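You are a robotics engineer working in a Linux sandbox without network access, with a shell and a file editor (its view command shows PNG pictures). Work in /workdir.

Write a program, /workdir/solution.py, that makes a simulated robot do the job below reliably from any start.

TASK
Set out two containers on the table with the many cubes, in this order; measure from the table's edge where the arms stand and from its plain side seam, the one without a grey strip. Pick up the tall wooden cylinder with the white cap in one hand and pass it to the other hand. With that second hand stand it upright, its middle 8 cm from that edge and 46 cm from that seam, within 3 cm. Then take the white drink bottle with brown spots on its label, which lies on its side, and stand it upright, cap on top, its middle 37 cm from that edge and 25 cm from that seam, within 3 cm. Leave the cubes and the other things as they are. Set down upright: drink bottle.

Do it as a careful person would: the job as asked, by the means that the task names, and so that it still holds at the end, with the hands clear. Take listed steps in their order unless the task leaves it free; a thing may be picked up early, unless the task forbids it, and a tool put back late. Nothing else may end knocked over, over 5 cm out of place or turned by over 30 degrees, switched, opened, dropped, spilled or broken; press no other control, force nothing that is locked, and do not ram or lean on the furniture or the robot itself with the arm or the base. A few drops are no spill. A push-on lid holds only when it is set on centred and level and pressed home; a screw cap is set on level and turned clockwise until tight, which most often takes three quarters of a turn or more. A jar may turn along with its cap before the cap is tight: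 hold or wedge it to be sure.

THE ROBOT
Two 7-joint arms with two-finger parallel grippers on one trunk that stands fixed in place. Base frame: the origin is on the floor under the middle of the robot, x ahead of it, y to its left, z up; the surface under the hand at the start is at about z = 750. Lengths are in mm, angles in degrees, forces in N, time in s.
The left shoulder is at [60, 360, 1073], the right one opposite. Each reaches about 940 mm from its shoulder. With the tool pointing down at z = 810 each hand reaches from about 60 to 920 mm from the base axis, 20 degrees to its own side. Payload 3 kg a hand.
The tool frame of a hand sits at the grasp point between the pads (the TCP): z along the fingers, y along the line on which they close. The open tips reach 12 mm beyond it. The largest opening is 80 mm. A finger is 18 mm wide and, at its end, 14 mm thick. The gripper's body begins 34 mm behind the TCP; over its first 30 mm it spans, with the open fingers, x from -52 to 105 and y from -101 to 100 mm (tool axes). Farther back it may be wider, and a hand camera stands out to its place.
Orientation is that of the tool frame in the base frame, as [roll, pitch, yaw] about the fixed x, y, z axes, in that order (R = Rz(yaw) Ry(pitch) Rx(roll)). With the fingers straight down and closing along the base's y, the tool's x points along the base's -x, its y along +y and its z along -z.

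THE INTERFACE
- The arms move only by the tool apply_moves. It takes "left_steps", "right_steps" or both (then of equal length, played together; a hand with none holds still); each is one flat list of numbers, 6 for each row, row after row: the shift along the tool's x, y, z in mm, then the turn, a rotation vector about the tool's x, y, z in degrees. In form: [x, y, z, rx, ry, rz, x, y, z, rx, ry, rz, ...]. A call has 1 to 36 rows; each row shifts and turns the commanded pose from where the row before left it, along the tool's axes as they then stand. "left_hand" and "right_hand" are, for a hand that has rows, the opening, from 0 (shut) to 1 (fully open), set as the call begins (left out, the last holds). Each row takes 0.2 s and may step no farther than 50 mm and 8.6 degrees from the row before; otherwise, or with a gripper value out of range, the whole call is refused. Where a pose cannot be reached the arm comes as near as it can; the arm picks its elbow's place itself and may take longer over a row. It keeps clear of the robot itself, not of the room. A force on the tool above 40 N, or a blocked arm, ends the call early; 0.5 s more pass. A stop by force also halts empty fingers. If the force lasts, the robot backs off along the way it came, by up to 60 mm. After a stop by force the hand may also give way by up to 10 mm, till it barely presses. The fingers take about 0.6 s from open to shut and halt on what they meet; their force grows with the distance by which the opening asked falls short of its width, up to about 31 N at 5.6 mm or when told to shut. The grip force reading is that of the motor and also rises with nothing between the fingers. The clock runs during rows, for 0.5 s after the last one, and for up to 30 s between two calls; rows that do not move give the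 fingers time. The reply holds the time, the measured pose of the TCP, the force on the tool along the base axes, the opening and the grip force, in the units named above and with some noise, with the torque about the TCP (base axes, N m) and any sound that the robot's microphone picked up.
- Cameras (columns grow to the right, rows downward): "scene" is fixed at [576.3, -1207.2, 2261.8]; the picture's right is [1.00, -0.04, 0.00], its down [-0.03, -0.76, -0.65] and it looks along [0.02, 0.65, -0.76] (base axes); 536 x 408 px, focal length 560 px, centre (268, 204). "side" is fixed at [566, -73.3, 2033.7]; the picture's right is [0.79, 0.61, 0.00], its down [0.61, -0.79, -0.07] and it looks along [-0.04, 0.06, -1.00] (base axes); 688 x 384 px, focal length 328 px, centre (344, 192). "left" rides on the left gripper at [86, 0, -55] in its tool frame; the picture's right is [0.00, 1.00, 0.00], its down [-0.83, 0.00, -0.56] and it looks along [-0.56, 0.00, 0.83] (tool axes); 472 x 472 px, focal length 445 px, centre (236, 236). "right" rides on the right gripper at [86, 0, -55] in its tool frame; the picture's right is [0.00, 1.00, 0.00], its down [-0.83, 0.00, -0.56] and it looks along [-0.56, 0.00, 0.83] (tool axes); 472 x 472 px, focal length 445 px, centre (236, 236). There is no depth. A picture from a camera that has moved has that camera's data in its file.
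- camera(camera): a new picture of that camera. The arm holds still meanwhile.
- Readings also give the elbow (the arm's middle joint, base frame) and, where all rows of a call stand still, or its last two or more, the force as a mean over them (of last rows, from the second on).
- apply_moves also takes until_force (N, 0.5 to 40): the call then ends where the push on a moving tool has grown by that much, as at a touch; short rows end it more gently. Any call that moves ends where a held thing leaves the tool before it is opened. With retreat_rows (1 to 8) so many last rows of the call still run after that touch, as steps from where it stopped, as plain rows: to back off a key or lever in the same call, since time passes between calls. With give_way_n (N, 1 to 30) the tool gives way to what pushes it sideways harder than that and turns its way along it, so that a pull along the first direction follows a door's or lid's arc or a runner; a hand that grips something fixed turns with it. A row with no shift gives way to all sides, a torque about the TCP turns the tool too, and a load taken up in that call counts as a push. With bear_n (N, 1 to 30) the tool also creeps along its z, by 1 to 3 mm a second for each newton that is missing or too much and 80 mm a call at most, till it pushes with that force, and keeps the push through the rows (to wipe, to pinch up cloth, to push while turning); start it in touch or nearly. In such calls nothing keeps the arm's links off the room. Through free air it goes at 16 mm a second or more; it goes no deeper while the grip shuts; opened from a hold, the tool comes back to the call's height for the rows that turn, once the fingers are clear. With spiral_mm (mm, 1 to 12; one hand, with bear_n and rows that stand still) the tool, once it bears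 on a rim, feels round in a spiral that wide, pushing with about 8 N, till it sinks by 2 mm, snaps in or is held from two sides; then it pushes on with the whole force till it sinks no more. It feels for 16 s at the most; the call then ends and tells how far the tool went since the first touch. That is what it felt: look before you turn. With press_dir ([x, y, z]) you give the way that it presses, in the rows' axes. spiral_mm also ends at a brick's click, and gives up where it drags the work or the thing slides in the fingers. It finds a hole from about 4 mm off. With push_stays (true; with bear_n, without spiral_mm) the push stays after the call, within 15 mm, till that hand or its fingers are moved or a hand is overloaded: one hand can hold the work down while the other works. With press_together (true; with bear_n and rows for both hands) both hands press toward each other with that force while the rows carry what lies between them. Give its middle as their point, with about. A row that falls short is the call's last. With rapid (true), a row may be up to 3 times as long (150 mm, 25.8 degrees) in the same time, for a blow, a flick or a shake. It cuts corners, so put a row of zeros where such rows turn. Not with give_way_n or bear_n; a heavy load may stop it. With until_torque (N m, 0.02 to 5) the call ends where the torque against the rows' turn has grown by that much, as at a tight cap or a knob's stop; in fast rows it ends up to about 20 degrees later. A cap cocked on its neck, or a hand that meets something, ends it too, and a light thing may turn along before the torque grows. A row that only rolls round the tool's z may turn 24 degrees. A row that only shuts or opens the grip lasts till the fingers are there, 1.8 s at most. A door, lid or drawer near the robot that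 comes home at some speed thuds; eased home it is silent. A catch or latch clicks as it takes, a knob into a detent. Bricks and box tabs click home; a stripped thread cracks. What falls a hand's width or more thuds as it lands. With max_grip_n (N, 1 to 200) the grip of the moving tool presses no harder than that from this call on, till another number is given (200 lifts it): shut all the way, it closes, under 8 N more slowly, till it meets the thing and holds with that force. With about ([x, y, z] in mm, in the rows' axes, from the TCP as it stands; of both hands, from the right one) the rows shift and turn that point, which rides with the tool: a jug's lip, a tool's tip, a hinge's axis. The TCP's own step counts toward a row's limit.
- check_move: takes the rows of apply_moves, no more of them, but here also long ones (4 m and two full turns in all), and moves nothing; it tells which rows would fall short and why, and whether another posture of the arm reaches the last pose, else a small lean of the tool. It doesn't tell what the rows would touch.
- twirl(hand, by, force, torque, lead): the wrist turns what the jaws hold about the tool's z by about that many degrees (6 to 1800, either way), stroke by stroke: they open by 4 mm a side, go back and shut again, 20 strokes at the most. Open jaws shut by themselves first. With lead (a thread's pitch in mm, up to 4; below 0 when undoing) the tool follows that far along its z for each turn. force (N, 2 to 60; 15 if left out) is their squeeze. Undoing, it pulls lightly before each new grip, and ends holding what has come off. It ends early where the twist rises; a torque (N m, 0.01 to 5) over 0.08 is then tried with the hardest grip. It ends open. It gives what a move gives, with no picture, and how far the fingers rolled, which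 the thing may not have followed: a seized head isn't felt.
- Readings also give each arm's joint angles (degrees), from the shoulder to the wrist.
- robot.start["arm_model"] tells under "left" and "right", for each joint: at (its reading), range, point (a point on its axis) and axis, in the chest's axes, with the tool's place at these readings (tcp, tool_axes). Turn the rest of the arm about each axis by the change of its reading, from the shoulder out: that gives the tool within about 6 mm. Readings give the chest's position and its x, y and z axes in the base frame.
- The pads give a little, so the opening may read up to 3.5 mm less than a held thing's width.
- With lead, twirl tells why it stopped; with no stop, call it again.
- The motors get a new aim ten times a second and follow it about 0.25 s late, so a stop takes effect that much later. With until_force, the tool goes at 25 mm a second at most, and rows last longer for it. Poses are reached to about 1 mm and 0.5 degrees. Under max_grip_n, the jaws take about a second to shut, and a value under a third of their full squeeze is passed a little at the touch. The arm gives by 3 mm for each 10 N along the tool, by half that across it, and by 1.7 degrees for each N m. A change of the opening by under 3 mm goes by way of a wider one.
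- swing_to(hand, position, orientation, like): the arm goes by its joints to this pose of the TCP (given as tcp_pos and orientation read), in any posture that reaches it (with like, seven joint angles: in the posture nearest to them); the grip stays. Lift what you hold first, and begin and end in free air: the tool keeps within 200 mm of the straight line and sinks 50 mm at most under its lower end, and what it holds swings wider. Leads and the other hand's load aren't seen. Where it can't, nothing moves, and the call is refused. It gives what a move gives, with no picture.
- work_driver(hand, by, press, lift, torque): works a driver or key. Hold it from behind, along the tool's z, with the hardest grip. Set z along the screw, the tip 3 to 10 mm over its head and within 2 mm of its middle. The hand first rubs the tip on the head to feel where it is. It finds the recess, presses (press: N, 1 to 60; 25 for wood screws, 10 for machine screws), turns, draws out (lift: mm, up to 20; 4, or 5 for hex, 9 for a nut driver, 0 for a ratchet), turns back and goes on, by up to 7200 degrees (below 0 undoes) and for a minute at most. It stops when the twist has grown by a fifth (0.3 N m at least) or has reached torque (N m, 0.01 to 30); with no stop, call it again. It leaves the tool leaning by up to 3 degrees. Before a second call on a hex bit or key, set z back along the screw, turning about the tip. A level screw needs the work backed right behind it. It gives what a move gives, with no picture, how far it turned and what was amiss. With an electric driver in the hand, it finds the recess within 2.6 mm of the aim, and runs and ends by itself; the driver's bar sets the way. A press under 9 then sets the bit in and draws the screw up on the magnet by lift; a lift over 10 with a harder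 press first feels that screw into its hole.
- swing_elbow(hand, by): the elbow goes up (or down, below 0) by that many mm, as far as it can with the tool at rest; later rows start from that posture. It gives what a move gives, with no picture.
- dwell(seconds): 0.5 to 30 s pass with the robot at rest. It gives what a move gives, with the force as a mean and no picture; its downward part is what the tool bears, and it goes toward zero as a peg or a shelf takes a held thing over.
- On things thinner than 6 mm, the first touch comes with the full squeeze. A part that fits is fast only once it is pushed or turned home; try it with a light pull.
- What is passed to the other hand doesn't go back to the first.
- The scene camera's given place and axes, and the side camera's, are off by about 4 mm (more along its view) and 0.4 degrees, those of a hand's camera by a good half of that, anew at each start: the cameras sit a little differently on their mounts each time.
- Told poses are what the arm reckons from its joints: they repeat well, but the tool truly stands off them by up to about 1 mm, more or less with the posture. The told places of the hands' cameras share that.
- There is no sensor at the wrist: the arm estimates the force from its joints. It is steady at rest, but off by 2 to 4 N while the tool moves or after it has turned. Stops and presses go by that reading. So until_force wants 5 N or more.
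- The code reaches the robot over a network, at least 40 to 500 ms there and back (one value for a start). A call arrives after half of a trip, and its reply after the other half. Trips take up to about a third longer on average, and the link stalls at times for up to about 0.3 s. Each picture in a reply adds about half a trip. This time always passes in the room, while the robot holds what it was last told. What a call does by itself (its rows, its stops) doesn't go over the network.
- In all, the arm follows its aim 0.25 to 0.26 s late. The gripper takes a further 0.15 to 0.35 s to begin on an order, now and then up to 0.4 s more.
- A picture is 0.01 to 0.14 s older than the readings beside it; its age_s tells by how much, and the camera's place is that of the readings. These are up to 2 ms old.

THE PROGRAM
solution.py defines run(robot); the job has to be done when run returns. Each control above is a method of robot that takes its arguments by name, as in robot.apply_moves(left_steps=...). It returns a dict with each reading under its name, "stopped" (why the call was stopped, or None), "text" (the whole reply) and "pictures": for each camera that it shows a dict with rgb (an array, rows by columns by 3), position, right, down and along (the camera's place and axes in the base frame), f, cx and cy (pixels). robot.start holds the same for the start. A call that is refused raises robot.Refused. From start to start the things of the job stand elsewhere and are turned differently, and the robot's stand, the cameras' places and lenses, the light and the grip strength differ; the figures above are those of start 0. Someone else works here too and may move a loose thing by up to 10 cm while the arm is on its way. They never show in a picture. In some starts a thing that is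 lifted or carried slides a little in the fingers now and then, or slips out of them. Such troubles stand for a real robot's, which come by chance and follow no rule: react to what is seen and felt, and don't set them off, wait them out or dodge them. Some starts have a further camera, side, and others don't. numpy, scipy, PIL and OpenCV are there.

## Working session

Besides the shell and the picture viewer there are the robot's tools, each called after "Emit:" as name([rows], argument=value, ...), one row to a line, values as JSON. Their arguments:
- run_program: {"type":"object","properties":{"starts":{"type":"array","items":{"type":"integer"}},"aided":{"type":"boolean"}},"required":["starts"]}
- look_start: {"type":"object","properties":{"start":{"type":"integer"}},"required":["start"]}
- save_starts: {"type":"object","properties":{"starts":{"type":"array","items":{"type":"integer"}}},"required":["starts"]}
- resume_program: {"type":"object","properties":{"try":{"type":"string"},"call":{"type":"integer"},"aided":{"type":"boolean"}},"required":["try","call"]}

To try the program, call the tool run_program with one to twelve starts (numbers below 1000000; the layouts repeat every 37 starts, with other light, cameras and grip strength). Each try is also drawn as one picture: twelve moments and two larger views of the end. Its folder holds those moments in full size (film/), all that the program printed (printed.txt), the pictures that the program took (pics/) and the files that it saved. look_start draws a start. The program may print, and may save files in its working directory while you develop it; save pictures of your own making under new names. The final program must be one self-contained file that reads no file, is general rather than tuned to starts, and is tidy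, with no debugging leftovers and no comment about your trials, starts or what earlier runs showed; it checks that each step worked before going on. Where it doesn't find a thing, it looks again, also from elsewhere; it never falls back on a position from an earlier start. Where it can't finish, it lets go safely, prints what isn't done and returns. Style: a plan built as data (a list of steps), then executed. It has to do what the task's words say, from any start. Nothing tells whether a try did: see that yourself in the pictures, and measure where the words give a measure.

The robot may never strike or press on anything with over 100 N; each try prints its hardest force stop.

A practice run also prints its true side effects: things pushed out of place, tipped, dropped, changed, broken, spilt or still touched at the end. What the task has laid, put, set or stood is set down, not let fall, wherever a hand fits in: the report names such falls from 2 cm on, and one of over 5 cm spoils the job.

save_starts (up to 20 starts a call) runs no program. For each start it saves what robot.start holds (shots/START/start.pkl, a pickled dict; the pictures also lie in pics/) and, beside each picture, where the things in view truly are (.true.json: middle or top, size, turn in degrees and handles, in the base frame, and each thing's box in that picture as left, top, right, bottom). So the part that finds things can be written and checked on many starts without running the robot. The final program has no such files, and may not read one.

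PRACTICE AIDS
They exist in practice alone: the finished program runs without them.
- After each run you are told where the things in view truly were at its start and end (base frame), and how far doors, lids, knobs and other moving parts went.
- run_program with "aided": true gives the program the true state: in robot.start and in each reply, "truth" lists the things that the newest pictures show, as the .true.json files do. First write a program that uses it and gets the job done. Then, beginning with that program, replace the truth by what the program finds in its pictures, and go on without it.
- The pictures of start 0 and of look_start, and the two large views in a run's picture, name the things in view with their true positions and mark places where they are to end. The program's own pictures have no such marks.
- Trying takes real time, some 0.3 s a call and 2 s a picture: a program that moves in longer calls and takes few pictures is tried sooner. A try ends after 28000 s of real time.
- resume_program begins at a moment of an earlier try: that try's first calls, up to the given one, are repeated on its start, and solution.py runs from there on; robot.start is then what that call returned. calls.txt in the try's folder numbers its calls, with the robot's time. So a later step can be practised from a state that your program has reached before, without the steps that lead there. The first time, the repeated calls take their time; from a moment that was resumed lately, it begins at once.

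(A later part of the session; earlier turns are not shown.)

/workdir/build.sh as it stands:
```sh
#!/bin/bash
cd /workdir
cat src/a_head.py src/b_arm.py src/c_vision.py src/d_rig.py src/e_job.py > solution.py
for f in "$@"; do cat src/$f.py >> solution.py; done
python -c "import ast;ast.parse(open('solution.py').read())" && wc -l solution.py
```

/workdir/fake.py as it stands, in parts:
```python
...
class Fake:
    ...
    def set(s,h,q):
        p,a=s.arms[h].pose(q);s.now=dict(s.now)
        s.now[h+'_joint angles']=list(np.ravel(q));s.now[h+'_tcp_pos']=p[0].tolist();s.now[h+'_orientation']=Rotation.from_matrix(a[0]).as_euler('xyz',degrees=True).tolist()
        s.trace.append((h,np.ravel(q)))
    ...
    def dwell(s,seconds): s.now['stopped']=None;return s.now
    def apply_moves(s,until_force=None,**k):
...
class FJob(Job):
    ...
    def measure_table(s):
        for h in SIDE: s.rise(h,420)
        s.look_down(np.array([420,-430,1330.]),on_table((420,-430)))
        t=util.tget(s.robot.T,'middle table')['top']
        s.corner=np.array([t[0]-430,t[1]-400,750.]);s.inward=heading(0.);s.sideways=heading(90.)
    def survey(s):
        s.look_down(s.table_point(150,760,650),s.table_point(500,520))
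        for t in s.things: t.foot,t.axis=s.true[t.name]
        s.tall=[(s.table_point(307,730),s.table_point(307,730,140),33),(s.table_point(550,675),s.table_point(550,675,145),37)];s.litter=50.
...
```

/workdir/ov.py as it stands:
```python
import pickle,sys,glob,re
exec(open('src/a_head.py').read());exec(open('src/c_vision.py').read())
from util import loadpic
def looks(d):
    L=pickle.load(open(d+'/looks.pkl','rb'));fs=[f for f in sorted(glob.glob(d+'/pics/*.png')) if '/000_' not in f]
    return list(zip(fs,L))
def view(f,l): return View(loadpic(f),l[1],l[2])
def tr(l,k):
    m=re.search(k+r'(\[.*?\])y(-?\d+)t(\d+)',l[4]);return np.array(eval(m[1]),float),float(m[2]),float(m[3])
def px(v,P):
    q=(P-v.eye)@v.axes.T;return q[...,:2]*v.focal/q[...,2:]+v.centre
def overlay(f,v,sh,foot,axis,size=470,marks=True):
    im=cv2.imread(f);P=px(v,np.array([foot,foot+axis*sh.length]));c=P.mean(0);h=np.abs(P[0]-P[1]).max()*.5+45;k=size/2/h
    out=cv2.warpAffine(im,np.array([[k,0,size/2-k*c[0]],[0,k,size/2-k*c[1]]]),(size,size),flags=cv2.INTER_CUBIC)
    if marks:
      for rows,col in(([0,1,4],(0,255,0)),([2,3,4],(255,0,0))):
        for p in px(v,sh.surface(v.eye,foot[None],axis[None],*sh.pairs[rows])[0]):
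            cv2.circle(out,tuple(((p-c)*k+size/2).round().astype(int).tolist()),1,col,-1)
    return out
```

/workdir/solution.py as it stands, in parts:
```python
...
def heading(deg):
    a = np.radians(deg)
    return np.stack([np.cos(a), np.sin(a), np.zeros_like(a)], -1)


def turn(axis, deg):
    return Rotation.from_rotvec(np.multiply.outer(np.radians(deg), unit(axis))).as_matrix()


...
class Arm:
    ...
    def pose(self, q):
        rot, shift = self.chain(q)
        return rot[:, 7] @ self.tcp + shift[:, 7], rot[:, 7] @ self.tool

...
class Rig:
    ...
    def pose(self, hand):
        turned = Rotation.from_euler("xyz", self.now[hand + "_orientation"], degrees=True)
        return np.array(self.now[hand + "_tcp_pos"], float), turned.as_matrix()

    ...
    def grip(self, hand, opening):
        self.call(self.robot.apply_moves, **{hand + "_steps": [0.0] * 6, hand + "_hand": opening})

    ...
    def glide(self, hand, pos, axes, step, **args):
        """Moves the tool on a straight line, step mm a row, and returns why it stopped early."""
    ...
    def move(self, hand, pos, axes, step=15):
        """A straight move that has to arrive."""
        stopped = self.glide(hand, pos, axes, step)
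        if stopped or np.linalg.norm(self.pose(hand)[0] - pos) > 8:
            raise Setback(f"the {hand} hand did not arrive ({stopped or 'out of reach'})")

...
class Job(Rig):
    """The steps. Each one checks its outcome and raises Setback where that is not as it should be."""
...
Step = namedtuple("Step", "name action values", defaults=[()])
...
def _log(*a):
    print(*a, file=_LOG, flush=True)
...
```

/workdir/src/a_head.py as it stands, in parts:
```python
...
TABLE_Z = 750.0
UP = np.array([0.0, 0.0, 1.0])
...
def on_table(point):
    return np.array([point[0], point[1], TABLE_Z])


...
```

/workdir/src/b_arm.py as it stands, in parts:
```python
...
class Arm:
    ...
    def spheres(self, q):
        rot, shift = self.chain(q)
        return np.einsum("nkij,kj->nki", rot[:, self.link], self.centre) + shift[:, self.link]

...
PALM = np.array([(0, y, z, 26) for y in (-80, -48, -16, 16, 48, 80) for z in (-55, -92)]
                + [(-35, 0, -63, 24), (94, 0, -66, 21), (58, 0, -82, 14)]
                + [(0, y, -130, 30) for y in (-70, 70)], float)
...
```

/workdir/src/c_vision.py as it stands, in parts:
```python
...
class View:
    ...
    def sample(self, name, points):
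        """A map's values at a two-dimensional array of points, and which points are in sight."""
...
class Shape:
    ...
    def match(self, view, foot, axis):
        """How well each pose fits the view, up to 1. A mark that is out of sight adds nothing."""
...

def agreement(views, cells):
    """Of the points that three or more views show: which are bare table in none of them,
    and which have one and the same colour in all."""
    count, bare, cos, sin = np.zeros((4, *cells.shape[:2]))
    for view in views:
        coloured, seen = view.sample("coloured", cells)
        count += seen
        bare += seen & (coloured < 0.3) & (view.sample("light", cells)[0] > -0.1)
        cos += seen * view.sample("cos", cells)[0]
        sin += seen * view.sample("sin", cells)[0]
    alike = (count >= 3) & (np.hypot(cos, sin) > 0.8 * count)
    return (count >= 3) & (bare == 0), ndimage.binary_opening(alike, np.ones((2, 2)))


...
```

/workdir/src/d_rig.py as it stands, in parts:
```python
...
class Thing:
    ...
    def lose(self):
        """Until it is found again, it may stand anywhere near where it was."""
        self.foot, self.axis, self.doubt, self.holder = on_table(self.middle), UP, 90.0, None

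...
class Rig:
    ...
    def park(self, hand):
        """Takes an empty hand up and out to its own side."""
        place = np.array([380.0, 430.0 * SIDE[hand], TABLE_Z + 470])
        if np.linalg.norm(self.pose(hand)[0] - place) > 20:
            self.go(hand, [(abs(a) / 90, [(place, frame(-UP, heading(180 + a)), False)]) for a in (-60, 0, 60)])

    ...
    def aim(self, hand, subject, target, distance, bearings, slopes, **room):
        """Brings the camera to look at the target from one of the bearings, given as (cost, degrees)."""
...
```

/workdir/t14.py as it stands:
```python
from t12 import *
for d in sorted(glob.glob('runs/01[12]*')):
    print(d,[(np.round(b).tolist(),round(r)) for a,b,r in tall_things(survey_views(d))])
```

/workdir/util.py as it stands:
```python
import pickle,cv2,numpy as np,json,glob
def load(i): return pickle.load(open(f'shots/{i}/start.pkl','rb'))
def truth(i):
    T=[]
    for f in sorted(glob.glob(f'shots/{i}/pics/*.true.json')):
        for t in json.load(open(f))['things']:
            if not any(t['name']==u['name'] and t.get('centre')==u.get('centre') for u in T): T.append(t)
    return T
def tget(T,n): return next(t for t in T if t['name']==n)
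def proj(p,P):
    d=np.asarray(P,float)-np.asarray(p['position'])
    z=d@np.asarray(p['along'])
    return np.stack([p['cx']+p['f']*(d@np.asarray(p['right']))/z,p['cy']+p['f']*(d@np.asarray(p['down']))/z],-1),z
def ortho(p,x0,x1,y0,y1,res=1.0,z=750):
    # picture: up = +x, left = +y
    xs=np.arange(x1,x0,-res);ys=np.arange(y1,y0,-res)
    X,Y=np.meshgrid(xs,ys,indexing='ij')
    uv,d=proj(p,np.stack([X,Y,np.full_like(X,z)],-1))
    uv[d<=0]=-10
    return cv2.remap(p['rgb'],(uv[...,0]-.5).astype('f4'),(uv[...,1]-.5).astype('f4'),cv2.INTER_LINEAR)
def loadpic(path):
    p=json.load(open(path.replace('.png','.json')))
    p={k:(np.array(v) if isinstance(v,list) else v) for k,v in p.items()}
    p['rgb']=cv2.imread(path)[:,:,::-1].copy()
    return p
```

```bash
cd /workdir; python - <<'EOF'
s=open('src/c_vision.py').read()
i=s.index('def agreement')
s=s[:i]+'''def same_colour(views, cells):
    """Which of these points have one colour in all the views that show them, if three or more do."""
    count, cos, sin = np.zeros((3, *cells.shape[:2]))
    for view in views:
        values, seen = view.sample("cos", cells)
        count += seen
        cos += seen * values
        sin += seen * view.sample("sin", cells)[0]
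    return ndimage.binary_opening((count >= 3) & (np.hypot(cos, sin) > 0.8 * count), np.ones((2, 2)))


def tall_things(views):
    """Upright rods (foot, top, radius) round whatever coloured stands out above the litter, with
    room for a white cap on top. Small lumps are chance line-ups of cubes in the views."""
    steps = np.arange(150, 1150, 7.0), np.arange(-900, 900, 7.0), TABLE_Z + np.arange(92, 260, 7.0)
    cells = np.stack(np.meshgrid(*steps), -1)
    solid = np.stack([same_colour(views, level) for level in np.moveaxis(cells, 2, 0)], -1)
    labels, number = ndimage.label(solid, np.ones((3, 3, 3)))
    rods = []
    for lump in (cells[labels == label] for label in range(1, number + 1)):
        if len(lump) >= 30:
            foot = on_table(lump.mean(0))
            radius = max(27.0, np.linalg.norm((lump - foot)[:, :2], axis=1).max()) + 8
            rods.append((foot, foot + (lump[:, 2].max() - TABLE_Z + 38 - radius) * UP, radius))
    return rods
'''
open('src/c_vision.py','w').write(s)
EOF
sed -i "s/01\[12\]/01[123]/" t14.py; time python t14.py | cut -c6-120
python - <<'EOF'
import re,glob
# how far the cylinder slid/fell in every run so far: width after lift
for f in sorted(glob.glob('/workdir/runs/013*/log.txt')):
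    L=[l for l in open(f) if l.startswith('FOLLOW')]
    print(f[18:26],[ (l.split()[2][0],l.split()[4],re.search(r'apart ([\d.]+)',l)[1]) for l in L])
EOF
```

```text
011_start0 [([792.0, 375.0, 884.0], 38), ([556.0, 433.0, 886.0], 36)]
011_start14 [([797.0, 74.0, 891.0], 45), ([561.0, 131.0, 894.0], 35)]
012_start0 [([793.0, 376.0, 883.0], 39), ([555.0, 433.0, 886.0], 36)]
012_start1 [([786.0, 173.0, 900.0], 43), ([553.0, 226.0, 901.0], 35)]
012_start13 [([799.0, 376.0, 885.0], 44), ([561.0, 433.0, 892.0], 37)]
012_start14 [([797.0, 74.0, 893.0], 43), ([560.0, 131.0, 894.0], 35)]
012_start16 [([794.0, 172.0, 885.0], 37), ([558.0, 232.0, 887.0], 35)]
012_start6 [([790.0, 374.0, 888.0], 41), ([556.0, 433.0, 886.0], 36)]
013_start100 [([794.0, 372.0, 885.0], 44), ([558.0, 431.0, 887.0], 35)]
013_start101 [([792.0, 275.0, 891.0], 45), ([556.0, 332.0, 894.0], 35)]
013_start102 [([786.0, 319.0, 891.0], 38), ([555.0, 377.0, 901.0], 35)]
013_start103 [([788.0, 326.0, 889.0], 47), ([552.0, 383.0, 894.0], 35)]
013_start104 [([795.0, 375.0, 881.0], 41), ([557.0, 433.0, 887.0], 35)]
013_start105 [([786.0, 417.0, 891.0], 38), ([556.0, 475.0, 900.0], 36)]
013_start106 [([791.0, 377.0, 892.0], 44), ([556.0, 434.0, 900.0], 36)]
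013_start107 [([787.0, 371.0, 895.0], 41), ([554.0, 428.0, 893.0], 36)]
013_start108 [([795.0, 375.0, 884.0], 38), ([557.0, 432.0, 887.0], 35)]
013_start109 [([793.0, 270.0, 885.0], 44), ([557.0, 328.0, 894.0], 35)]
013_start110 [([796.0, 269.0, 887.0], 42), ([560.0, 328.0, 891.0], 38)]
013_start111 [([796.0, 375.0, 889.0], 40), ([559.0, 432.0, 894.0], 35)]
start100 [('c', '0.97', '6.0'), ('c', '0.73', '1.7'), ('c', '0.88', '27.1'), ('c', '0.96', '9.3'), ('c', '0.95', '0.4'), ('c', '0.95', '1.9'), ('b', '0.79', '4.9'), ('b', '0.59', '2.1'), ('b', '0.77', '3.0'), ('b', '0.83', '0.6'), ('b', '0.81', '0.6')]
start101 [('c', '0.94', '3.4'), ('c', '0.73', '3.2'), ('c', '0.94', '3.9'), ('c', '0.71', '2.9'), ('c', '0.91', '4.3'), ('c', '0.98', '2.5'), ('c', '0.95', '1.1'), ('c', '0.95', '3.4'), ('b', '0.79', '2.2'), ('b', '0.68', '1.7'), ('b', '0.81', '0.8'), ('b', '0.77', '7.9'), ('b', '0.77', '0.6'), ('b', '0.76', '2.1')]
start102 [('c', '0.92', '5.1'), ('c', '0.65', '3.6'), ('c', '0.86', '5.4'), ('c', '0.96', '7.2'), ('c', '0.93', '0.7'), ('c', '0.95', '6.2'), ('b', '0.79', '0.9'), ('b', '0.60', '1.4'), ('b', '0.83', '1.5'), ('b', '0.77', '0.7'), ('b', '0.72', '3.4')]
start103 [('c', '0.97', '2.8'), ('c', '0.73', '2.8'), ('c', '0.95', '7.9'), ('c', '0.92', '5.3'), ('c', '0.92', '0.7'), ('c', '0.92', '4.6'), ('b', '0.74', '4.3'), ('b', '0.61', '3.8'), ('b', '0.73', '6.8'), ('b', '0.78', '2.1'), ('b', '0.78', '7.0')]
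start104 [('c', '0.98', '2.0'), ('c', '0.73', '2.1'), ('c', '0.94', '7.8'), ('c', '0.95', '5.7'), ('c', '0.92', '6.1'), ('c', '0.92', '1.8'), ('c', '0.96', '6.1'), ('b', '0.80', '3.2'), ('b', '0.63', '1.4'), ('b', '0.82', '4.4'), ('b', '0.75', '0.3'), ('b', '0.75', '3.8')]
start105 [('c', '0.96', '4.8'), ('c', '0.72', '1.9'), ('c', '0.90', '6.3'), ('c', '0.92', '8.9'), ('c', '0.91', '2.0'), ('c', '0.94', '8.4'), ('b', '0.79', '4.3'), ('b', '0.65', '1.6'), ('b', '0.82', '6.9'), ('b', '0.85', '6.4'), ('b', '0.85', '0.8'), ('b', '0.80', '1.1')]
start106 [('c', '0.95', '5.2'), ('c', '0.73', '2.1'), ('c', '0.90', '8.9'), ('c', '0.97', '3.1'), ('c', '0.94', '1.1'), ('c', '0.97', '5.2'), ('b', '0.79', '2.7'), ('b', '0.67', '1.9'), ('b', '0.79', '11.4'), ('b', '0.85', '1.9'), ('b', '0.83', '0.9')]
start107 [('c', '0.96', '4.7'), ('c', '0.73', '2.8'), ('c', '0.92', '5.8'), ('c', '0.91', '3.6'), ('c', '0.90', '0.9'), ('c', '0.94', '4.8'), ('b', '0.73', '3.9'), ('b', '0.63', '1.2'), ('b', '0.85', '1.7'), ('b', '0.79', '1.5'), ('b', '0.77', '2.2')]
start108 [('c', '0.95', '3.3'), ('c', '0.72', '2.2'), ('c', '0.95', '6.9'), ('c', '0.91', '2.2'), ('c', '0.87', '0.9'), ('c', '0.94', '8.7'), ('b', '0.73', '1.8'), ('b', '0.65', '1.7'), ('b', '0.80', '7.7'), ('b', '0.75', '1.9'), ('b', '0.79', '6.0')]
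start109 [('c', '0.97', '6.0'), ('c', '0.71', '2.7'), ('c', '0.93', '17.3'), ('c', '0.95', '6.4'), ('c', '0.94', '0.6'), ('c', '0.95', '3.4'), ('b', '0.78', '1.9'), ('b', '0.64', '2.4'), ('b', '0.76', '2.5'), ('b', '0.83', '3.9'), ('b', '0.82', '0.6')]
start110 [('c', '0.93', '8.6'), ('c', '0.69', '1.4'), ('c', '0.96', '2.8'), ('c', '0.95', '7.2'), ('c', '0.95', '1.2'), ('c', '0.94', '1.5'), ('b', '0.77', '3.2'), ('b', '0.64', '0.7'), ('b', '0.73', '0.9'), ('b', '0.83', '0.6'), ('b', '0.81', '1.4')]
start111 [('c', '0.97', '5.7'), ('c', '0.73', '1.8'), ('c', '0.93', '5.4'), ('c', '0.94', '8.4'), ('c', '0.94', '1.2'), ('c', '0.95', '3.4'), ('b', '0.78', '4.1'), ('b', '0.68', '2.6'), ('b', '0.86', '10.2'), ('b', '0.79', '1.0'), ('b', '0.81', '4.7')]
real	0m31.374s
user	0m31.301s
sys	0m0.252s
```

```bash
cd /workdir; cat > src/z_fault.py <<'EOF'


# ---- development only: staged mishaps, to exercise the recovery code
MODES = FAULTS
_state = {"done": set()}
def _mode(job):
    if "mode" not in _state:
        seed = int(abs(job.robot.start["pictures"]["scene"]["position"][0]) * 10)
        _state["rng"] = np.random.default_rng(seed)
        try: n = int(open("/tmp/fault_count").read())
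        except Exception: n = seed
        _state["mode"] = MODES[seed % len(MODES)]
        print("STAGED", _state["mode"]); _log("STAGED", _state["mode"])
    return _state["mode"]
def _due(job, name):
    if name in _mode(job).split("+") and name not in _state["done"]:
        _state["done"].add(name); return True
def _drop(job, thing, tilt, height=None):
    hand = thing.holder; pos, axes = job.pose(hand)
    if height is not None: pos = pos - (thing.foot[2] - 750 - height) * UP
    job.glide(hand, pos, turn(axes[:, 2], tilt * _state["rng"].choice([-1, 1])) @ turn(axes[:, 1], _state["rng"].uniform(-8, 0)) @ axes, 15)
    job.robot.apply_moves(**{hand + "_steps": [0.0] * 6, hand + "_hand": 1.0})
    job.robot.apply_moves(**{hand + "_steps": [0, 0, -30, 0, 0, 0] * 2})
    job.robot.dwell(seconds=1.0)
    job.grip(hand, 0.0)
_pick = Job.pick
def _pick2(self, thing):
    had = thing.holder
    _pick(self, thing)
    if not had and _due(self, "topple_" + thing.name): _drop(self, thing, 22 if thing is self.cylinder else 0, 25 if thing is self.cylinder else None)
Job.pick = _pick2
_watch = Job.watch
def _watch2(self, thing, foot, track=None):
    if track is None and _due(self, "meeting"): _drop(self, thing, 22, 45)
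    if track is not None and _due(self, "goal_" + thing.name): _drop(self, thing, 22 if thing is self.cylinder else 12, 30 if thing is self.cylinder else 80)
    if track is not None and _due(self, "off_" + thing.name):
        pos, axes = self.pose(thing.holder); self.move(thing.holder, pos + (0, -35, 0), axes); _drop(self, thing, 0, 6)
    _watch(self, thing, foot, track)
Job.watch = _watch2
_locate = Job.locate
def _locate2(self, thing):
    _locate(self, thing)
    if self.first_hand and _due(self, "moved_" + thing.name):
        thing.foot = thing.foot + _state["rng"].uniform(30, 100) * heading(_state["rng"].uniform(100, 260))
Job.locate = _locate2
PLAN = [Step(s.name, getattr(Job, {"_pick2": "pick"}.get(s.action.__name__, s.action.__name__)), s.values) for s in PLAN]
EOF
cat > fault.sh <<'EOF'
#!/bin/bash
./build.sh z_dev z_fault; sed -i "s/^MODES = FAULTS/MODES = $1/" solution.py; grep ^MODES solution.py
EOF
chmod +x fault.sh; ./fault.sh '["meeting+topple_bottle", "goal_cylinder+goal_bottle"]'
```

```text
1239 solution.py
MODES = ["meeting+topple_bottle", "goal_cylinder+goal_bottle"]
```

Emit:
run_program(starts=[112,113,114,115], aided=true)

```text
start 112: the program ran to its end; ended at 228 s after 114 calls; force stops 0; side effects: wooden cylinder tipped; glue bottle was pushed out of place; rolling pin was pushed out of place; wooden cylinder was dropped, not set down; picture: runs/014_start112/film.png
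truly, at the start (base frame, mm): wooden cylinder middle [958.0, -253.0, 868.0], turned 18.0 degrees; middle table top [680.0, -100.0, 750.0], turned 90.0 degrees; hazelnut drink bottle middle [414.0, -257.0, 779.0], turned -129.0 degrees; cube middle [444.0, -370.0, 762.0], turned 141.0 degrees; bottle cap middle [473.0, -306.0, 778.0], turned -129.0 degrees; cube middle [553.0, -420.0, 762.0], turned 108.0 degrees; cube middle [376.0, -475.0, 762.0], turned 123.0 degrees; cube middle [517.0, -294.0, 762.0], turned 96.0 degrees; cube middle [317.0, -456.0, 762.0], turned 117.0 degrees; cube middle [612.0, -487.0, 762.0], turned 139.0 degrees; cube middle [347.0, -293.0, 762.0], turned 130.0 degrees; cube middle [297.0, -334.0, 762.0], turned 145.0 degrees; toy rolling pin middle [427.0, 67.0, 770.0], turned -21.0 degrees; rolling pin handle middle [427.0, 67.0, 770.0], turned to 0.0 degrees (shut 0.0, open 360.0); cube middle [307.0, 65.0, 762.0], turned 64.0 degrees; cube middle [715.0, -440.0, 762.0], turned 154.0 degrees
truly, at the end (base frame, mm): wooden cylinder middle [485.0, 94.0, 776.0], turned -159.0 degrees; middle table top [680.0, -100.0, 750.0], turned 90.0 degrees; hazelnut drink bottle middle [414.0, -257.0, 779.0], turned -129.0 degrees
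truly, parts that move: rolling pin handle turns from 0 (shut) to 360 (open) degrees: 0 at the start, 0 to 17.2 on the way, 17.2 at the end
STAGED meeting+topple_bottle
pass the cylinder to the other hand: the cylinder slipped out of the hand
pass the cylinder to the other hand: the hand met something short of the cylinder
pass the cylinder to the other hand: the hand met something short of the cylinder
pass the cylinder to the other hand: the hand met something short of the cylinder
pass the cylinder to the other hand: the hand met something short of the cylinder
Not done: pass the cylinder to the other hand; stand the cylinder at its place; pick up the bottle; stand the bottle at its place; make sure that the cylinder still stands there; make sure that the bottle still stands there; take the hands clear

start 113: the program ran to its end; ended at 298 s after 154 calls; force stops 0; side effects: block red was pushed out of place; picture: runs/014_start113/film.png
truly, at the start (base frame, mm): wooden cylinder middle [901.0, 7.0, 868.0], turned -64.0 degrees; middle table top [680.0, 150.0, 750.0], turned 90.0 degrees; hazelnut drink bottle middle [414.0, -7.0, 779.0], turned -129.0 degrees; cube middle [553.0, -170.0, 762.0], turned 108.0 degrees; bottle cap middle [473.0, -56.0, 778.0], turned -129.0 degrees; cube middle [444.0, -120.0, 762.0], turned 141.0 degrees; cube middle [517.0, -44.0, 762.0], turned 96.0 degrees; cube middle [612.0, -237.0, 762.0], turned 139.0 degrees; bottle cap middle [800.0, 421.0, 907.0], turned 65.0 degrees; cube middle [560.0, 369.0, 787.0], turned 113.0 degrees; glue bottle middle [570.0, 261.0, 774.0], turned -88.0 degrees; nozzle cap middle [667.0, 264.0, 773.0], turned -88.0 degrees; cube middle [715.0, -190.0, 762.0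], turned 154.0 degrees; cube middle [376.0, -225.0, 762.0], turned 123.0 degrees; cube middle [590.0, 153.0, 787.0], turned 148.0 degrees; cube middle [720.0, -76.0, 762.0], turned 97.0 degrees
truly, at the end (base frame, mm): wooden cylinder middle [324.0, 209.0, 868.0], turned 7.0 degrees; middle table top [680.0, 150.0, 750.0], turned 90.0 degrees; hazelnut drink bottle middle [615.0, -1.0, 831.0], turned -76.0 degrees; white cylinder cap middle [324.0, 209.0, 977.0], turned 7.0 degrees; yellow spindle middle [557.0, 480.0, 811.0], turned 90.0 degrees
truly, parts that move: rolling pin handle turns from 0 (shut) to 360 (open) degrees: -6.6 at the start, -6.6 to -6.6 on the way, -6.6 at the end
STAGED meeting+topple_bottle
pass the cylinder to the other hand: the cylinder slipped out of the hand
pick up the bottle: the bottle slipped out of the hand
Done: both containers stand at their places.

start 114: the program ran to its end; ended at 311 s after 171 calls; force stops 0; side effects: block blue was pushed out of place; hazelnut drink bottle was let fall 4 cm into its place; picture: runs/014_start114/film.png
truly, at the start (base frame, mm): wooden cylinder middle [711.0, -57.0, 868.0], turned 141.0 degrees; middle table top [730.0, 100.0, 750.0], turned 90.0 degrees; hazelnut drink bottle middle [464.0, -57.0, 779.0], turned -129.0 degrees; white cylinder cap middle [711.0, -57.0, 977.0], turned 141.0 degrees; cube middle [610.0, 319.0, 787.0], turned 113.0 degrees; rolling pin handle middle [477.0, 267.0, 770.0], turned to 0.0 degrees (shut 0.0, open 360.0); toy rolling pin middle [477.0, 267.0, 770.0], turned -21.0 degrees; cube middle [577.0, 312.0, 762.0], turned 105.0 degrees; glue bottle middle [620.0, 211.0, 774.0], turned -88.0 degrees; cube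 middle [611.0, 319.0, 762.0], turned 104.0 degrees; yellow spindle middle [607.0, 430.0, 811.0], turned 90.0 degrees; cube middle [530.0, 409.0, 762.0], turned 127.0 degrees; cube middle [654.0, 326.0, 762.0], turned 87.0 degrees; cube middle [379.0, 329.0, 762.0], turned 68.0 degrees; cube middle [603.0, -220.0, 762.0], turned 108.0 degrees; cube middle [357.0, 265.0, 762.0], turned 64.0 degrees
truly, at the end (base frame, mm): wooden cylinder middle [377.0, 159.0, 868.0], turned 128.0 degrees; middle table top [730.0, 100.0, 750.0], turned 90.0 degrees; hazelnut drink bottle middle [667.0, -52.0, 831.0], turned -66.0 degrees; white cylinder cap middle [377.0, 159.0, 977.0], turned 128.0 degrees
truly, parts that move: rolling pin handle turns from 0 (shut) to 360 (open) degrees: 0 at the start, 0 to 0 on the way, 0 at the end
STAGED goal_cylinder+goal_bottle
stand the cylinder at its place: the cylinder slipped out of the hand
stand the bottle at its place: the bottle slipped out of the hand
stand the bottle at its place: the robot refused a move (it found no way there; nothing moved)
stand the bottle at its place: the robot refused a move (it found no way there; nothing moved)
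stand the bottle at its place: the robot refused a move (it found no way there; nothing moved)
Done: both containers stand at their places.

start 115: the program ran to its end; ended at 333 s after 209 calls; force stops 0; side effects: wooden cylinder tipped; picture: runs/014_start115/film.png
truly, at the start (base frame, mm): wooden cylinder middle [609.0, -120.0, 868.0], turned -121.0 degrees; middle table top [680.0, 100.0, 750.0], turned 90.0 degrees; hazelnut drink bottle middle [414.0, -57.0, 779.0], turned -129.0 degrees; white cylinder cap middle [609.0, -120.0, 977.0], turned -121.0 degrees; bottle cap middle [800.0, 371.0, 907.0], turned 65.0 degrees; cube middle [560.0, 318.0, 787.0], turned 113.0 degrees; yellow spindle middle [557.0, 430.0, 811.0], turned 90.0 degrees; nozzle cap middle [667.0, 214.0, 773.0], turned -88.0 degrees; glue bottle middle [570.0, 211.0, 774.0], turned -88.0 degrees; cube middle [604.0, 326.0, 762.0], turned 87.0 degrees; cube middle [561.0, 318.0, 762.0], turned 104.0 degrees; bottle cap middle [473.0, -106.0, 778.0], turned -129.0 degrees; cube middle [685.0, 304.0, 762.0], turned 104.0 degrees; cube middle [527.0, 312.0, 762.0], turned 105.0 degrees; cube middle [444.0, -170.0, 762.0], turned 141.0 degrees; cube middle [553.0, -220.0, 762.0], turned 108.0 degrees
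truly, at the end (base frame, mm): wooden cylinder middle [263.0, 66.0, 872.0], turned -110.0 degrees; middle table top [680.0, 100.0, 750.0], turned 90.0 degrees; hazelnut drink bottle middle [414.0, -57.0, 779.0], turned -129.0 degrees; yellow spindle middle [557.0, 430.0, 811.0], turned 90.0 degrees
truly, parts that move: rolling pin handle turns from 0 (shut) to 360 (open) degrees: 0 at the start, -29.2 to 0 on the way, -29.2 at the end
STAGED goal_cylinder+goal_bottle
stand the cylinder at its place: the cylinder slipped out of the hand
stand the cylinder at its place: the cylinder is not where it was
stand the cylinder at its place: the cylinder is not where it was
stand the cylinder at its place: the cylinder does not come to stand
stand the cylinder at its place: the cylinder does not come to stand
Not done: stand the cylinder at its place; pick up the bottle; stand the bottle at its place; make sure that the cylinder still stands there; make sure that the bottle still stands there; take the hands clear
```

```bash
cd /workdir; sed -n '/== stand the bottle/,/== make sure that the cyl/p' runs/014_start114/log.txt | sed 's/ w\[[^]]*\]y[-0-9]*t[0-9]*//' | cut -c1-170 | head -50; echo; sed -n '/== stand the cylinder/,$p' runs/014_start115/log.txt | sed 's/ h\[[^]]*\]y[-0-9]*t[0-9]*//' | grep -v "^route\|swing" | cut -c1-175 | head -70
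```

```text
== stand the bottle at its place 199.9 cpu 32
route 1 ends [69, 50]
   swing r 202.5 [508, -24, 906] q [-6, 19, 37, 129, 54, 36, -78] dq 0 w 56.1 h[510, -16, 904]y165t109 
   swing r 204.9 [586, -17, 928] q [-18, 29, 46, 123, 97, 32, -40] dq 1 w 56.1 h[593, -14, 924]y13t71 
   swing r 207.0 [664, -54, 960] q [-30, 38, 56, 116, 138, 29, -1] dq 2 w 56.1 h[667, -51, 952]y-54t0 
   rows r 208.5 [664, -55, 920] q [-21, 38, 48, 113, 142, 24, -13]  w 56.1 h[668, -53, 912]y-52t14 
SETBACK the bottle slipped out of the hand
   SETBACK in call the bottle slipped out of the hand
   rows r 214.0 [626, -96, 941] q [-32, 28, 54, 125, 140, 27, -8]  w 0.0 h[678, -14, 779]y-1t90 
   dwell r 216.6 [626, -96, 941] q [-32, 28, 54, 125, 140, 27, -8]  w 0.0 h[678, -14, 779]y-1t90 
   rows r 218.3 [626, -96, 941] q [-32, 28, 54, 125, 140, 27, -8]  w 79.5 h[678, -14, 779]y-1t90 
   rows r 220.3 [570, -160, 972] q [-49, 6, 64, 142, 132, 40, 10]  w 79.5 h[678, -14, 779]y-1t90 
   rows r 222.1 [570, -161, 1150] q [-40, -30, 51, 142, 114, 50, 56]  w 79.5 h[678, -14, 779]y-1t90 
recovered
route 1 ends [124, 38]
   swing r 224.8 [443, 27, 1125] q [-34, -48, 66, 134, 77, 56, 57] dq 3 w 79.5 h[678, -14, 779]y-1t90 
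SETBACK the robot refused a move (it found no way there; nothing moved)
   SETBACK in call the robot refused a move (it found no way there; nothing moved)
   swing r 224.8 [443, 27, 1125] q [-34, -48, 66, 134, 77, 56, 57] dq 32 w 79.5 h[678, -14, 779]y-1t90 
   dwell r 227.5 [443, 27, 1125] q [-34, -47, 66, 134, 77, 56, 57]  w 79.5 h[678, -14, 779]y-1t90 
recovered
route 1 ends [149, 38]
SETBACK the robot refused a move (it found no way there; nothing moved)
   SETBACK in call the robot refused a move (it found no way there; nothing moved)
   swing r 227.5 [443, 27, 1125] q [-34, -47, 66, 134, 77, 56, 57] dq 36 w 79.5 h[678, -14, 779]y-1t90 
   dwell r 231.0 [443, 27, 1125] q [-34, -47, 66, 134, 77, 56, 57]  w 79.5 h[678, -14, 779]y-1t90 
recovered
route 1 ends [149, 38]
SETBACK the robot refused a move (it found no way there; nothing moved)
   SETBACK in call the robot refused a move (it found no way there; nothing moved)
   swing r 231.0 [443, 27, 1125] q [-34, -47, 66, 134, 77, 56, 57] dq 31 w 79.5 h[678, -14, 779]y-1t90 
   dwell r 234.7 [443, 27, 1125] q [-34, -47, 66, 134, 77, 56, 57]  w 79.5 h[678, -14, 779]y-1t90 
recovered
route 1 ends [149, 48]
   swing r 237.5 [603, -157, 1180] q [-46, 2, 50, 114, 66, 79, 52] dq 0 w 79.5 h[678, -14, 779]y-1t90 
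   swing r 239.8 [630, -463, 960] q [-55, 52, 30, 93, 56, 104, 45] dq 2 w 79.5 h[678, -14, 779]y-1t90 
look right eye [629, -530, 1035] along [0.0, 0.9, -0.43]
FIND brown sc 0.30 mid [390.1, 337.4, 779.5] axis [0.36, 0.933, 0.0] tilt 90.0
route 1 ends [48, 192]
   swing r 243.9 [630, -235, 1195] q [-42, 2, 40, 106, 49, 79, 76] dq 1 w 79.5 h[678, -14, 779]y-1t90 
look right eye [629, -220, 1296] along [0.0, 0.26, -0.97]
FIND brown sc 0.65 mid [678.5, -11.1, 779.5] axis [0.002, 1.0, 0.0] tilt 90.0
route 1 ends [353, 243]
   swing r 247.2 [547, -51, 1143] q [-27, -17, 52, 128, 58, 42, 74] dq 3 w 79.5 h[678, -14, 779]y-1t90 
look right eye [514, -11, 1230] along [0.34, 0.0, -0.94]
FIND brown sc 0.91 mid [677.9, -11.2, 779.5] axis [0.011, 1.0, 0.0] tilt 90.0
route 1 ends [244, 244]
   swing r 250.5 [518, -128, 1115] q [-19, -19, 34, 136, 65, 57, 34] dq 2 w 79.5 h[678, -14, 779]y-1t90 
look right eye [459, -111, 1195] along [0.46, 0.21, -0.87]
FIND brown sc 0.88 mid [677.6, -11.2, 779.5] axis [0.013, 1.0, 0.0] tilt 90.0

== stand the cylinder at its place 82.4 cpu 20
   rows l 90.3 [327, 161, 914] q [-29, 8, 30, 157, 70, 82, -6]  w 51.5 w[333, 160, 900]y-121t23 
SETBACK the cylinder slipped out of the hand
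   SETBACK in call the cylinder slipped out of the hand
   rows l 96.5 [345, 218, 922] q [-33, 8, 24, 154, 60, 87, -4]  w 0.0 w[243, 73, 775]y102t94 
   dwell r 99.2 [380, -430, 1220] q [-7, -42, -4, 135, -3, 87, -10]  w 79.6 w[243, 73, 775]y102t94 
   rows l 100.6 [345, 218, 922] q [-33, 8, 24, 154, 60, 87, -4]  w 80.0 w[243, 73, 775]y102t94 
   rows l 102.5 [373, 302, 937] q [-39, 11, 18, 146, 49, 94, -2]  w 80.0 w[243, 73, 775]y102t94 
   rows l 104.7 [372, 302, 1151] q [-42, -18, 16, 141, 56, 121, 18]  w 80.0 w[243, 73, 775]y102t94 
recovered
look left eye [348, 648, 1072] along [-0.0, -0.9, -0.43]
FIND wood sc 0.77 mid [271.1, 82.2, 776.0] axis [0.986, 0.168, 0.0] tilt 90.0
look left eye [507, 122, 1192] along [-0.49, -0.08, -0.87]
FIND wood sc 0.75 mid [271.6, 84.6, 776.0] axis [0.955, 0.297, 0.0] tilt 90.0
look left eye [500, 156, 1192] along [-0.48, -0.15, -0.87]
FIND wood sc 0.74 mid [272.3, 84.7, 776.0] axis [0.957, 0.29, 0.0] tilt 90.0
look left eye [374, 115, 986] along [-0.61, -0.18, -0.77]
FOLLOW left cylinder sc 0.70 mid [276.3, 82.4, 776.0] axis [0.955, 0.296, 0.0] tilt 90.0 apart 5.3 | w[243, 73, 775]y102t94
   rows l 127.2 [284, 85, 838] q [-50, 49, 83, 157, -71, 48, -67]  w 80.0 w[243, 73, 775]y102t94 
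look left eye [370, 111, 886] along [-0.6, -0.19, -0.77]
FOLLOW left cylinder sc 0.53 mid [286.7, 86.7, 776.0] axis [0.954, 0.3, 0.0] tilt 90.0 apart 11.3 | w[243, 73, 775]y102t94
SETBACK the cylinder is not where it was
   dwell r 130.4 [380, -430, 1220] q [-7, -42, -4, 135, -3, 87, -10]  w 79.6 w[243, 73, 775]y102t94 
   rows l 132.3 [292, 87, 928] q [-63, 54, 104, 157, -57, 61, -74]  w 80.0 w[243, 73, 775]y102t94 
   rows l 134.5 [292, 87, 1151] q [-65, 60, 133, 138, -35, 90, -77]  w 80.0 w[243, 73, 775]y102t94 
recovered
look left eye [276, 517, 1072] along [-0.0, -0.9, -0.43]
FIND wood sc 0.82 mid [242.2, 71.5, 776.0] axis [-0.98, -0.198, 0.0] tilt 90.0
look left eye [436, 212, 1192] along [-0.4, -0.29, -0.87]
FIND wood sc 0.80 mid [275.6, 84.6, 776.0] axis [0.96, 0.282, 0.0] tilt 90.0
look left eye [457, 243, 1191] along [-0.38, -0.33, -0.86]
FIND wood sc 0.77 mid [274.3, 84.3, 776.0] axis [0.961, 0.277, 0.0] tilt 90.0
look left eye [377, 113, 986] along [-0.61, -0.18, -0.77]
FOLLOW left cylinder sc 0.70 mid [276.0, 82.2, 776.0] axis [0.955, 0.297, 0.0] tilt 90.0 apart 5.1 | w[243, 73, 775]y102t94
   rows l 157.2 [283, 85, 838] q [-52, 67, 84, 156, -80, 64, -64]  w 80.0 w[243, 73, 775]y102t94 
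look left eye [368, 111, 885] along [-0.61, -0.18, -0.77]
FOLLOW left cylinder sc 0.54 mid [285.6, 85.5, 776.0] axis [0.955, 0.295, 0.0] tilt 90.0 apart 10.1 | w[243, 73, 775]y102t94
SETBACK the cylinder is not where it was
   dwell r 160.5 [380, -430, 1220] q [-7, -42, -4, 135, -3, 87, -10]  w 79.6 w[243, 73, 775]y102t94 
   rows l 162.3 [292, 87, 928] q [-59, 68, 101, 155, -66, 73, -68]  w 80.0 w[243, 73, 775]y102t94 
   rows l 164.6 [292, 88, 1150] q [-57, 68, 131, 136, -40, 96, -71]  w 80.0 w[243, 73, 775]y102t94 
recovered
look left eye [276, 517, 1073] along [0.0, -0.9, -0.43]
FIND wood sc 0.81 mid [242.2, 71.5, 776.0] axis [-0.98, -0.2, 0.0] tilt 90.0
look left eye [479, 118, 1190] along [-0.49, -0.1, -0.86]
FIND wood sc 0.78 mid [274.0, 83.0, 776.0] axis [0.954, 0.298, 0.0] tilt 90.0
look left eye [504, 156, 1191] along [-0.48, -0.15, -0.87]
FIND wood sc 0.74 mid [273.0, 84.6, 776.0] axis [0.957, 0.291, 0.0] tilt 90.0
look left eye [386, 119, 985] along [-0.6, -0.18, -0.78]
FOLLOW left cylinder sc 0.70 mid [277.1, 82.6, 776.0] axis [0.955, 0.296, 0.0] tilt 90.0 apart 5.0 | w[243, 73, 775]y102t94
   rows l 193.5 [296, 90, 838] q [67, 0, -18, 162, 13, 20, -126]  w 80.0 w[243, 73, 775]y102t94 
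look left eye [382, 115, 885] along [-0.6, -0.18, -0.78]
FOLLOW left cylinder sc 0.57 mid [271.0, 80.7, 776.0] axis [0.953, 0.303, 0.0] tilt 90.0 apart 6.5 | w[243, 73, 775]y102t94
   rows l 195.0 [294, 87, 839] q [67, 0, -17, 162, 13, 21, -125]  w 80.0 w[243, 73, 775]y102t94 
   rows l 198.2 [288, 85, 778] q [62, 14, -6, 158, 36, 12, -142]  w 80.0 w[243, 73, 775]y102t94 
   rows l 200.0 [288, 85, 778] q [62, 14, -6, 158, 36, 12, -142]  w 51.7 w[243, 72, 775]y102t94 
   rows l 202.4 [288, 85, 899] q [66, -13, -18, 162, 2, 32, -116]  w 51.6 w[244, 72, 888]y92t103 
look right eye [557, -171, 942] along [-0.57, 0.81, -0.1]
FOLLOW right cylinder sc 0.96 mid [325.7, 158.1, 980.6] axis [0.086, 0.25, 0.964] tilt 15.3 apart 34.9 | w[322, 148, 957]y-69t165
   rows l 218.7 [324, 153, 929] q [44, -6, -37, 160, 68, 73, 26]  w 51.6 w[324, 153, 880]y-71t180 
   rows l 220.3 [324, 153, 921] q [44, -3, -36, 160, 70, 74, 24]  w 51.6 w[324, 153, 872]y-71t180 stopped in row 5 (left hand): the force on the tool changed by as much as was
look right eye [557, -172, 942] along [-0.57, 0.81, -0.1]
FOLLOW right cylinder sc 0.96 mid [325.2, 156.7, 897.1] axis [0.005, -0.003, 1.0] tilt 0.4 apart 0.9 | w[324, 153, 872]y-71t180
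   rows l 221.7 [324, 153, 934] q [44, -7, -36, 161, 68, 73, 26]  w 51.6 w[324, 153, 884]y-71t180 
   rows l 222.8 [332, 140, 930] q [45, -4, -35, 159, 72, 73, 25]  w 51.6 w[331, 139, 881]y-70t180 
   rows l 224.4 [332, 139, 921] q [45, -2, -35, 159, 73, 74, 24]  w 51.7 w[332, 139, 872]y-70t180 stopped in row 5 (left hand): the force on the tool changed by as much as was
look right eye [557, -172, 942] along [-0.57, 0.81, -0.1]
FOLLOW right cylinder sc 0.96 mid [333.1, 143.5, 897.0] axis [-0.0, -0.001, 1.0] tilt 0.1 apart 0.8 | w[332, 139, 872]y-70t180
   rows l 225.9 [331, 140, 933] q [45, -5, -35, 159, 71, 73, 26]  w 51.6 w[332, 140, 884]y-70t180 
   rows l 226.7 [338, 146, 930] q [44, -3, -36, 158, 70, 75, 25]  w 51.7 w[338, 146, 875]y-70t180 
```

View /workdir/runs/014_start115/film.png

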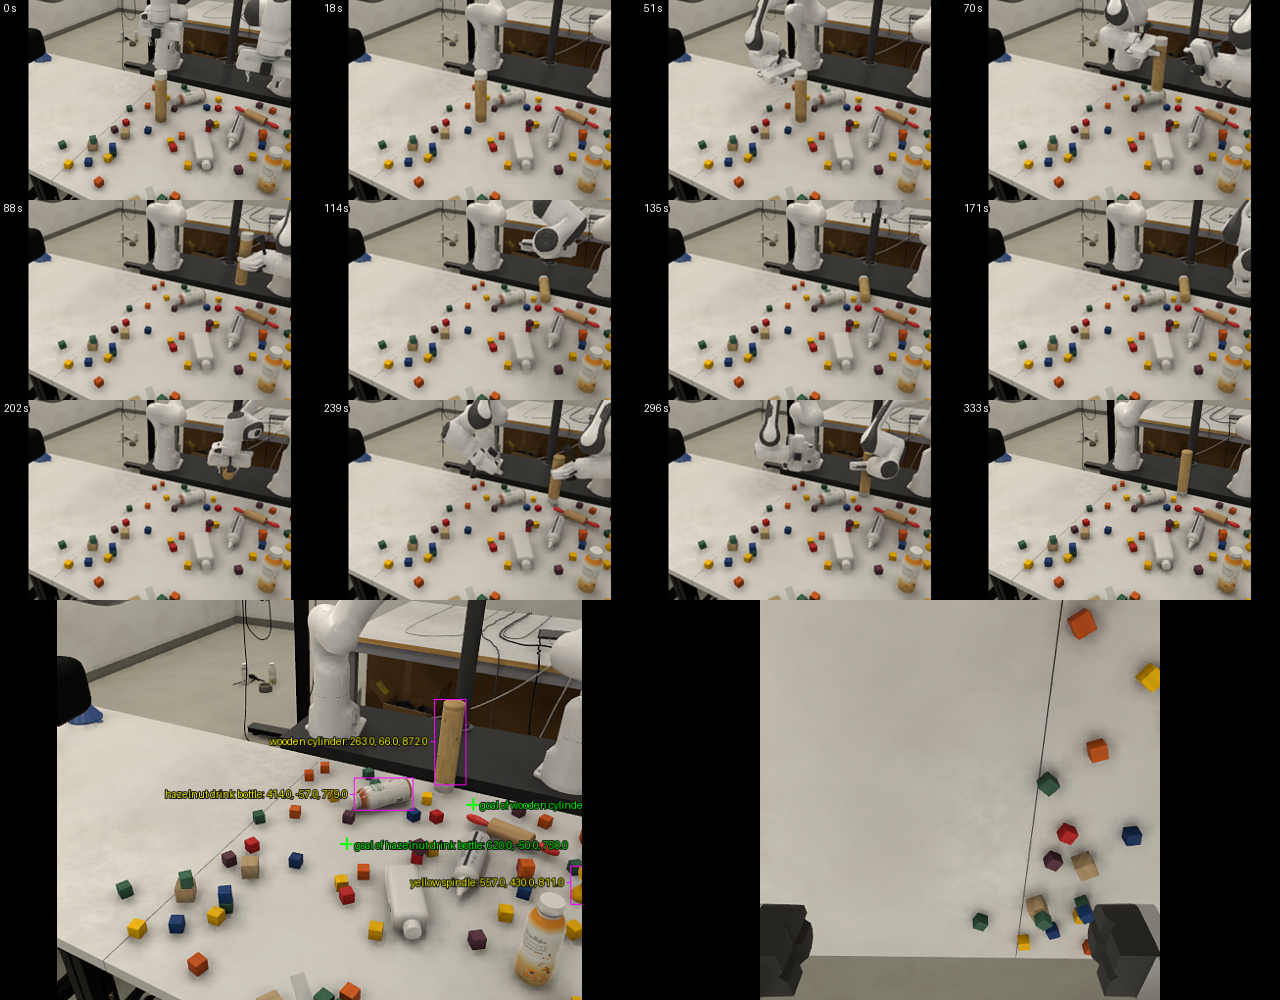

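```bash
cd /workdir; grep -h -B3 "refused" runs/0*/log.txt 2>/dev/null | grep "swing\|route" | cut -c1-110 | head; cat > t19.py <<'EOF'
from fake import *
r=Fake(3);j=FJob(r);r.job=j;j.true={'cylinder':(on_table((377,159)),UP),'bottle':(on_table((667,-52)),UP)};j.measure_table();j.survey();j.park('left')
j.bottle.lose()
for k in range(3):
    r.set('right',np.array([-40,-30,51,142,114,50,56.]));j.now=r.now;r.trace=[];j.attempt=k+1
    j.aim('right',j.bottle,j.bottle.middle,480,[(0,a) for a in range(0,360,30)],slopes=(25,35))
    for h,q in r.trace:
        p,a=r.arms[h].pose(q);S=r.arms[h].spheres(q)[0];rad=r.arms[h].radius;L=r.arms[h].link
        print(k,np.round(q),np.round(p[0]),np.round(a[0][:,2],2),'minx per link',[int((S[L==l,0]-rad[L==l]).min()) for l in range(2,8)],'wrist',np.round(S[L==6][0]),'elbow',np.round(S[L==3][1]))
EOF
python t19.py
```

```text
   swing l 110.4 [329, -141, 1003] q [15, 12, 31, 136, 106, 67, 30] dq 0 w 50.8 w[328, -142, 988]y-133t0 h[414
route 1 ends [223, 98]
   swing r 113.3 [293, -157, 1216] q [-2, -51, 39, 132, 2, 95, -6] dq 1 w 79.8 w[329, -142, 988]y-133t0 h[414,
   swing l 119.3 [329, -141, 1003] q [16, 8, 33, 140, 120, 62, 26] dq 0 w 50.8 w[329, -142, 988]y-123t0 h[414,
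route 1 ends [223, 117]
   swing r 122.2 [281, -157, 1183] q [0, -54, 40, 138, 4, 93, -12] dq 0 w 79.8 w[329, -142, 988]y-123t0 h[414,
   swing l 128.3 [329, -141, 1003] q [16, 8, 33, 140, 119, 63, 26] dq 0 w 50.8 w[329, -142, 988]y-123t0 h[414,
route 2 ends [223, 123]
   swing r 131.5 [338, -242, 1229] q [-1, -51, 30, 138, -12, 88, -6] dq 1 w 79.8 w[329, -142, 988]y-123t0 h[41
route 1 ends [124, 38]
0 [-65.  18.  32. 149.  86.  91.  16.] [ 483. -370.  960.] [0.49 0.86 0.16] minx per link [8, 74, 189, 302, 298, 369] wrist [ 353. -547. 1010.] elbow [ 168. -491. 1352.]
1 [-46.  12.  42. 116.  85.  74.  52.] [ 671. -240. 1149.] [ 0.25  0.96 -0.08] minx per link [10, 124, 225, 405, 496, 589] wrist [ 550. -418. 1216.] elbow [ 189. -413. 1369.]
1 [-52.  55.  34.  90.  56.  98.  48.] [ 667. -420.  960.] [-0.    0.99  0.16] minx per link [46, 191, 305, 476, 547, 618] wrist [ 602. -634.  985.] elbow [ 279. -567. 1199.]
2 [-57.  17.  24. 149.  87.  93.  16.] [ 483. -370.  960.] [0.49 0.86 0.16] minx per link [11, 83, 197, 306, 298, 369] wrist [ 353. -547. 1010.] elbow [ 177. -478. 1354.]
```

```bash
cd /workdir; cat > t20.py <<'EOF'
from fake import *
import re,glob
r=Fake(3)
def desc(h,q):
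    A=r.arms[h];S=A.spheres(q)[0];p,a=A.pose(q);H=p[0]+PALM[:,:3]@a[0].T
    C=np.vstack([S[A.link>=2],H]);R=np.concatenate([A.radius[A.link>=2],PALM[:,3]])
    post=(np.linalg.norm(C[:,:2]-(-185,12),axis=1)-R).min();ax=(np.linalg.norm(C[:,:2],axis=1)-R).min()
    return int(post),int(ax),int((C[:,0]-R).min()),int((H[:,0]-PALM[:,3]).min())
acc=[]
for f in sorted(glob.glob('runs/01*/log.txt')):
    L=open(f).read().split('\n');last={}
    for i,l in enumerate(L):
        m=re.match(r'\s+(swing|rows) ([lr]) \S+ (\[.*?\]) q (\[.*?\])',l)
        if not m: continue
        h={'l':'left','r':'right'}[m[2]];q=np.array(eval(m[4]),float)
        if 'refused' in L[i-1]:
            if h in last and len(last[h])>1 and np.abs(last[h][-1]-last[h][-2]).max()>5:
                n=2*last[h][-1]-last[h][-2];print(f[5:20],'refused next',n,desc(h,n),np.round(r.arms[h].pose(n)[0][0]))
        else: acc.append(desc(h,q));last.setdefault(h,[]).append(q)
acc=np.array(acc);print(len(acc));print(np.sort(acc,0)[[0,1,2,5,10,30,100]])
EOF
python t20.py
```

```text
010_start14/log refused next [  6. -60.  80. 130.   5. 103.  -1.] (0, 3, -303, -35) [  98.  -38. 1074.]
010_start14/log refused next [ 24. -66.  72. 141.   3.  99.  -6.] (-2, -40, -318, -74) [  78.  -85. 1090.]
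010_start14/log refused next [ 17. -60.  56. 141. -27.  89.   4.] (116, -22, -293, 78) [ 217. -103. 1229.]
014_start114/lo refused next [-28. -66.  81. 126.  40.  62.  58.] (31, -39, -228, 205) [ 331.   93. 1052.]
014_start114/lo refused next [-28. -66.  81. 126.  40.  62.  58.] (31, -39, -228, 205) [ 331.   93. 1052.]
014_start114/lo refused next [-28. -66.  81. 126.  40.  62.  58.] (31, -39, -228, 205) [ 331.   93. 1052.]
2360
[[  96  -24 -267  138]
 [  98  -22 -267  166]
 [  99  -19 -241  169]
 [ 114  -12 -225  180]
 [ 120   48 -201  214]
 [ 172   77 -168  227]
 [ 200  135 -164  241]]
```

```bash
cd /workdir; cat > t21.py <<'EOF'
from ov import *
ims=[]
for d,sel in (('runs/014_start115',None),('runs/014_start113',None),('runs/014_start114',None)):
    n=0
    for f,l in looks(d):
        try: c,yaw,tilt=tr(l,'w')
        except Exception: continue
        if tilt<60 or c[2]>800 or not l[3] or l[3][0]!='cylinder': continue
        v=view(f,l)
        if np.linalg.norm(v.eye-c)<400: continue
        n+=1
        if n>2: break
        p=px(v,c);M=np.array([[1.3,0,200-1.3*p[0]],[0,1.3,200-1.3*p[1]]])
        ims.append(np.vstack([cv2.warpAffine(cv2.imread(f),M,(400,400)),cv2.warpAffine(np.dstack([v.maps['wood']*255]*3).astype('u1'),M,(400,400))]))
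cv2.imwrite('v/lying.png',cv2.resize(np.hstack(ims),None,fx=.7,fy=.7))
EOF
python t21.py
```

```text
(no output)
```

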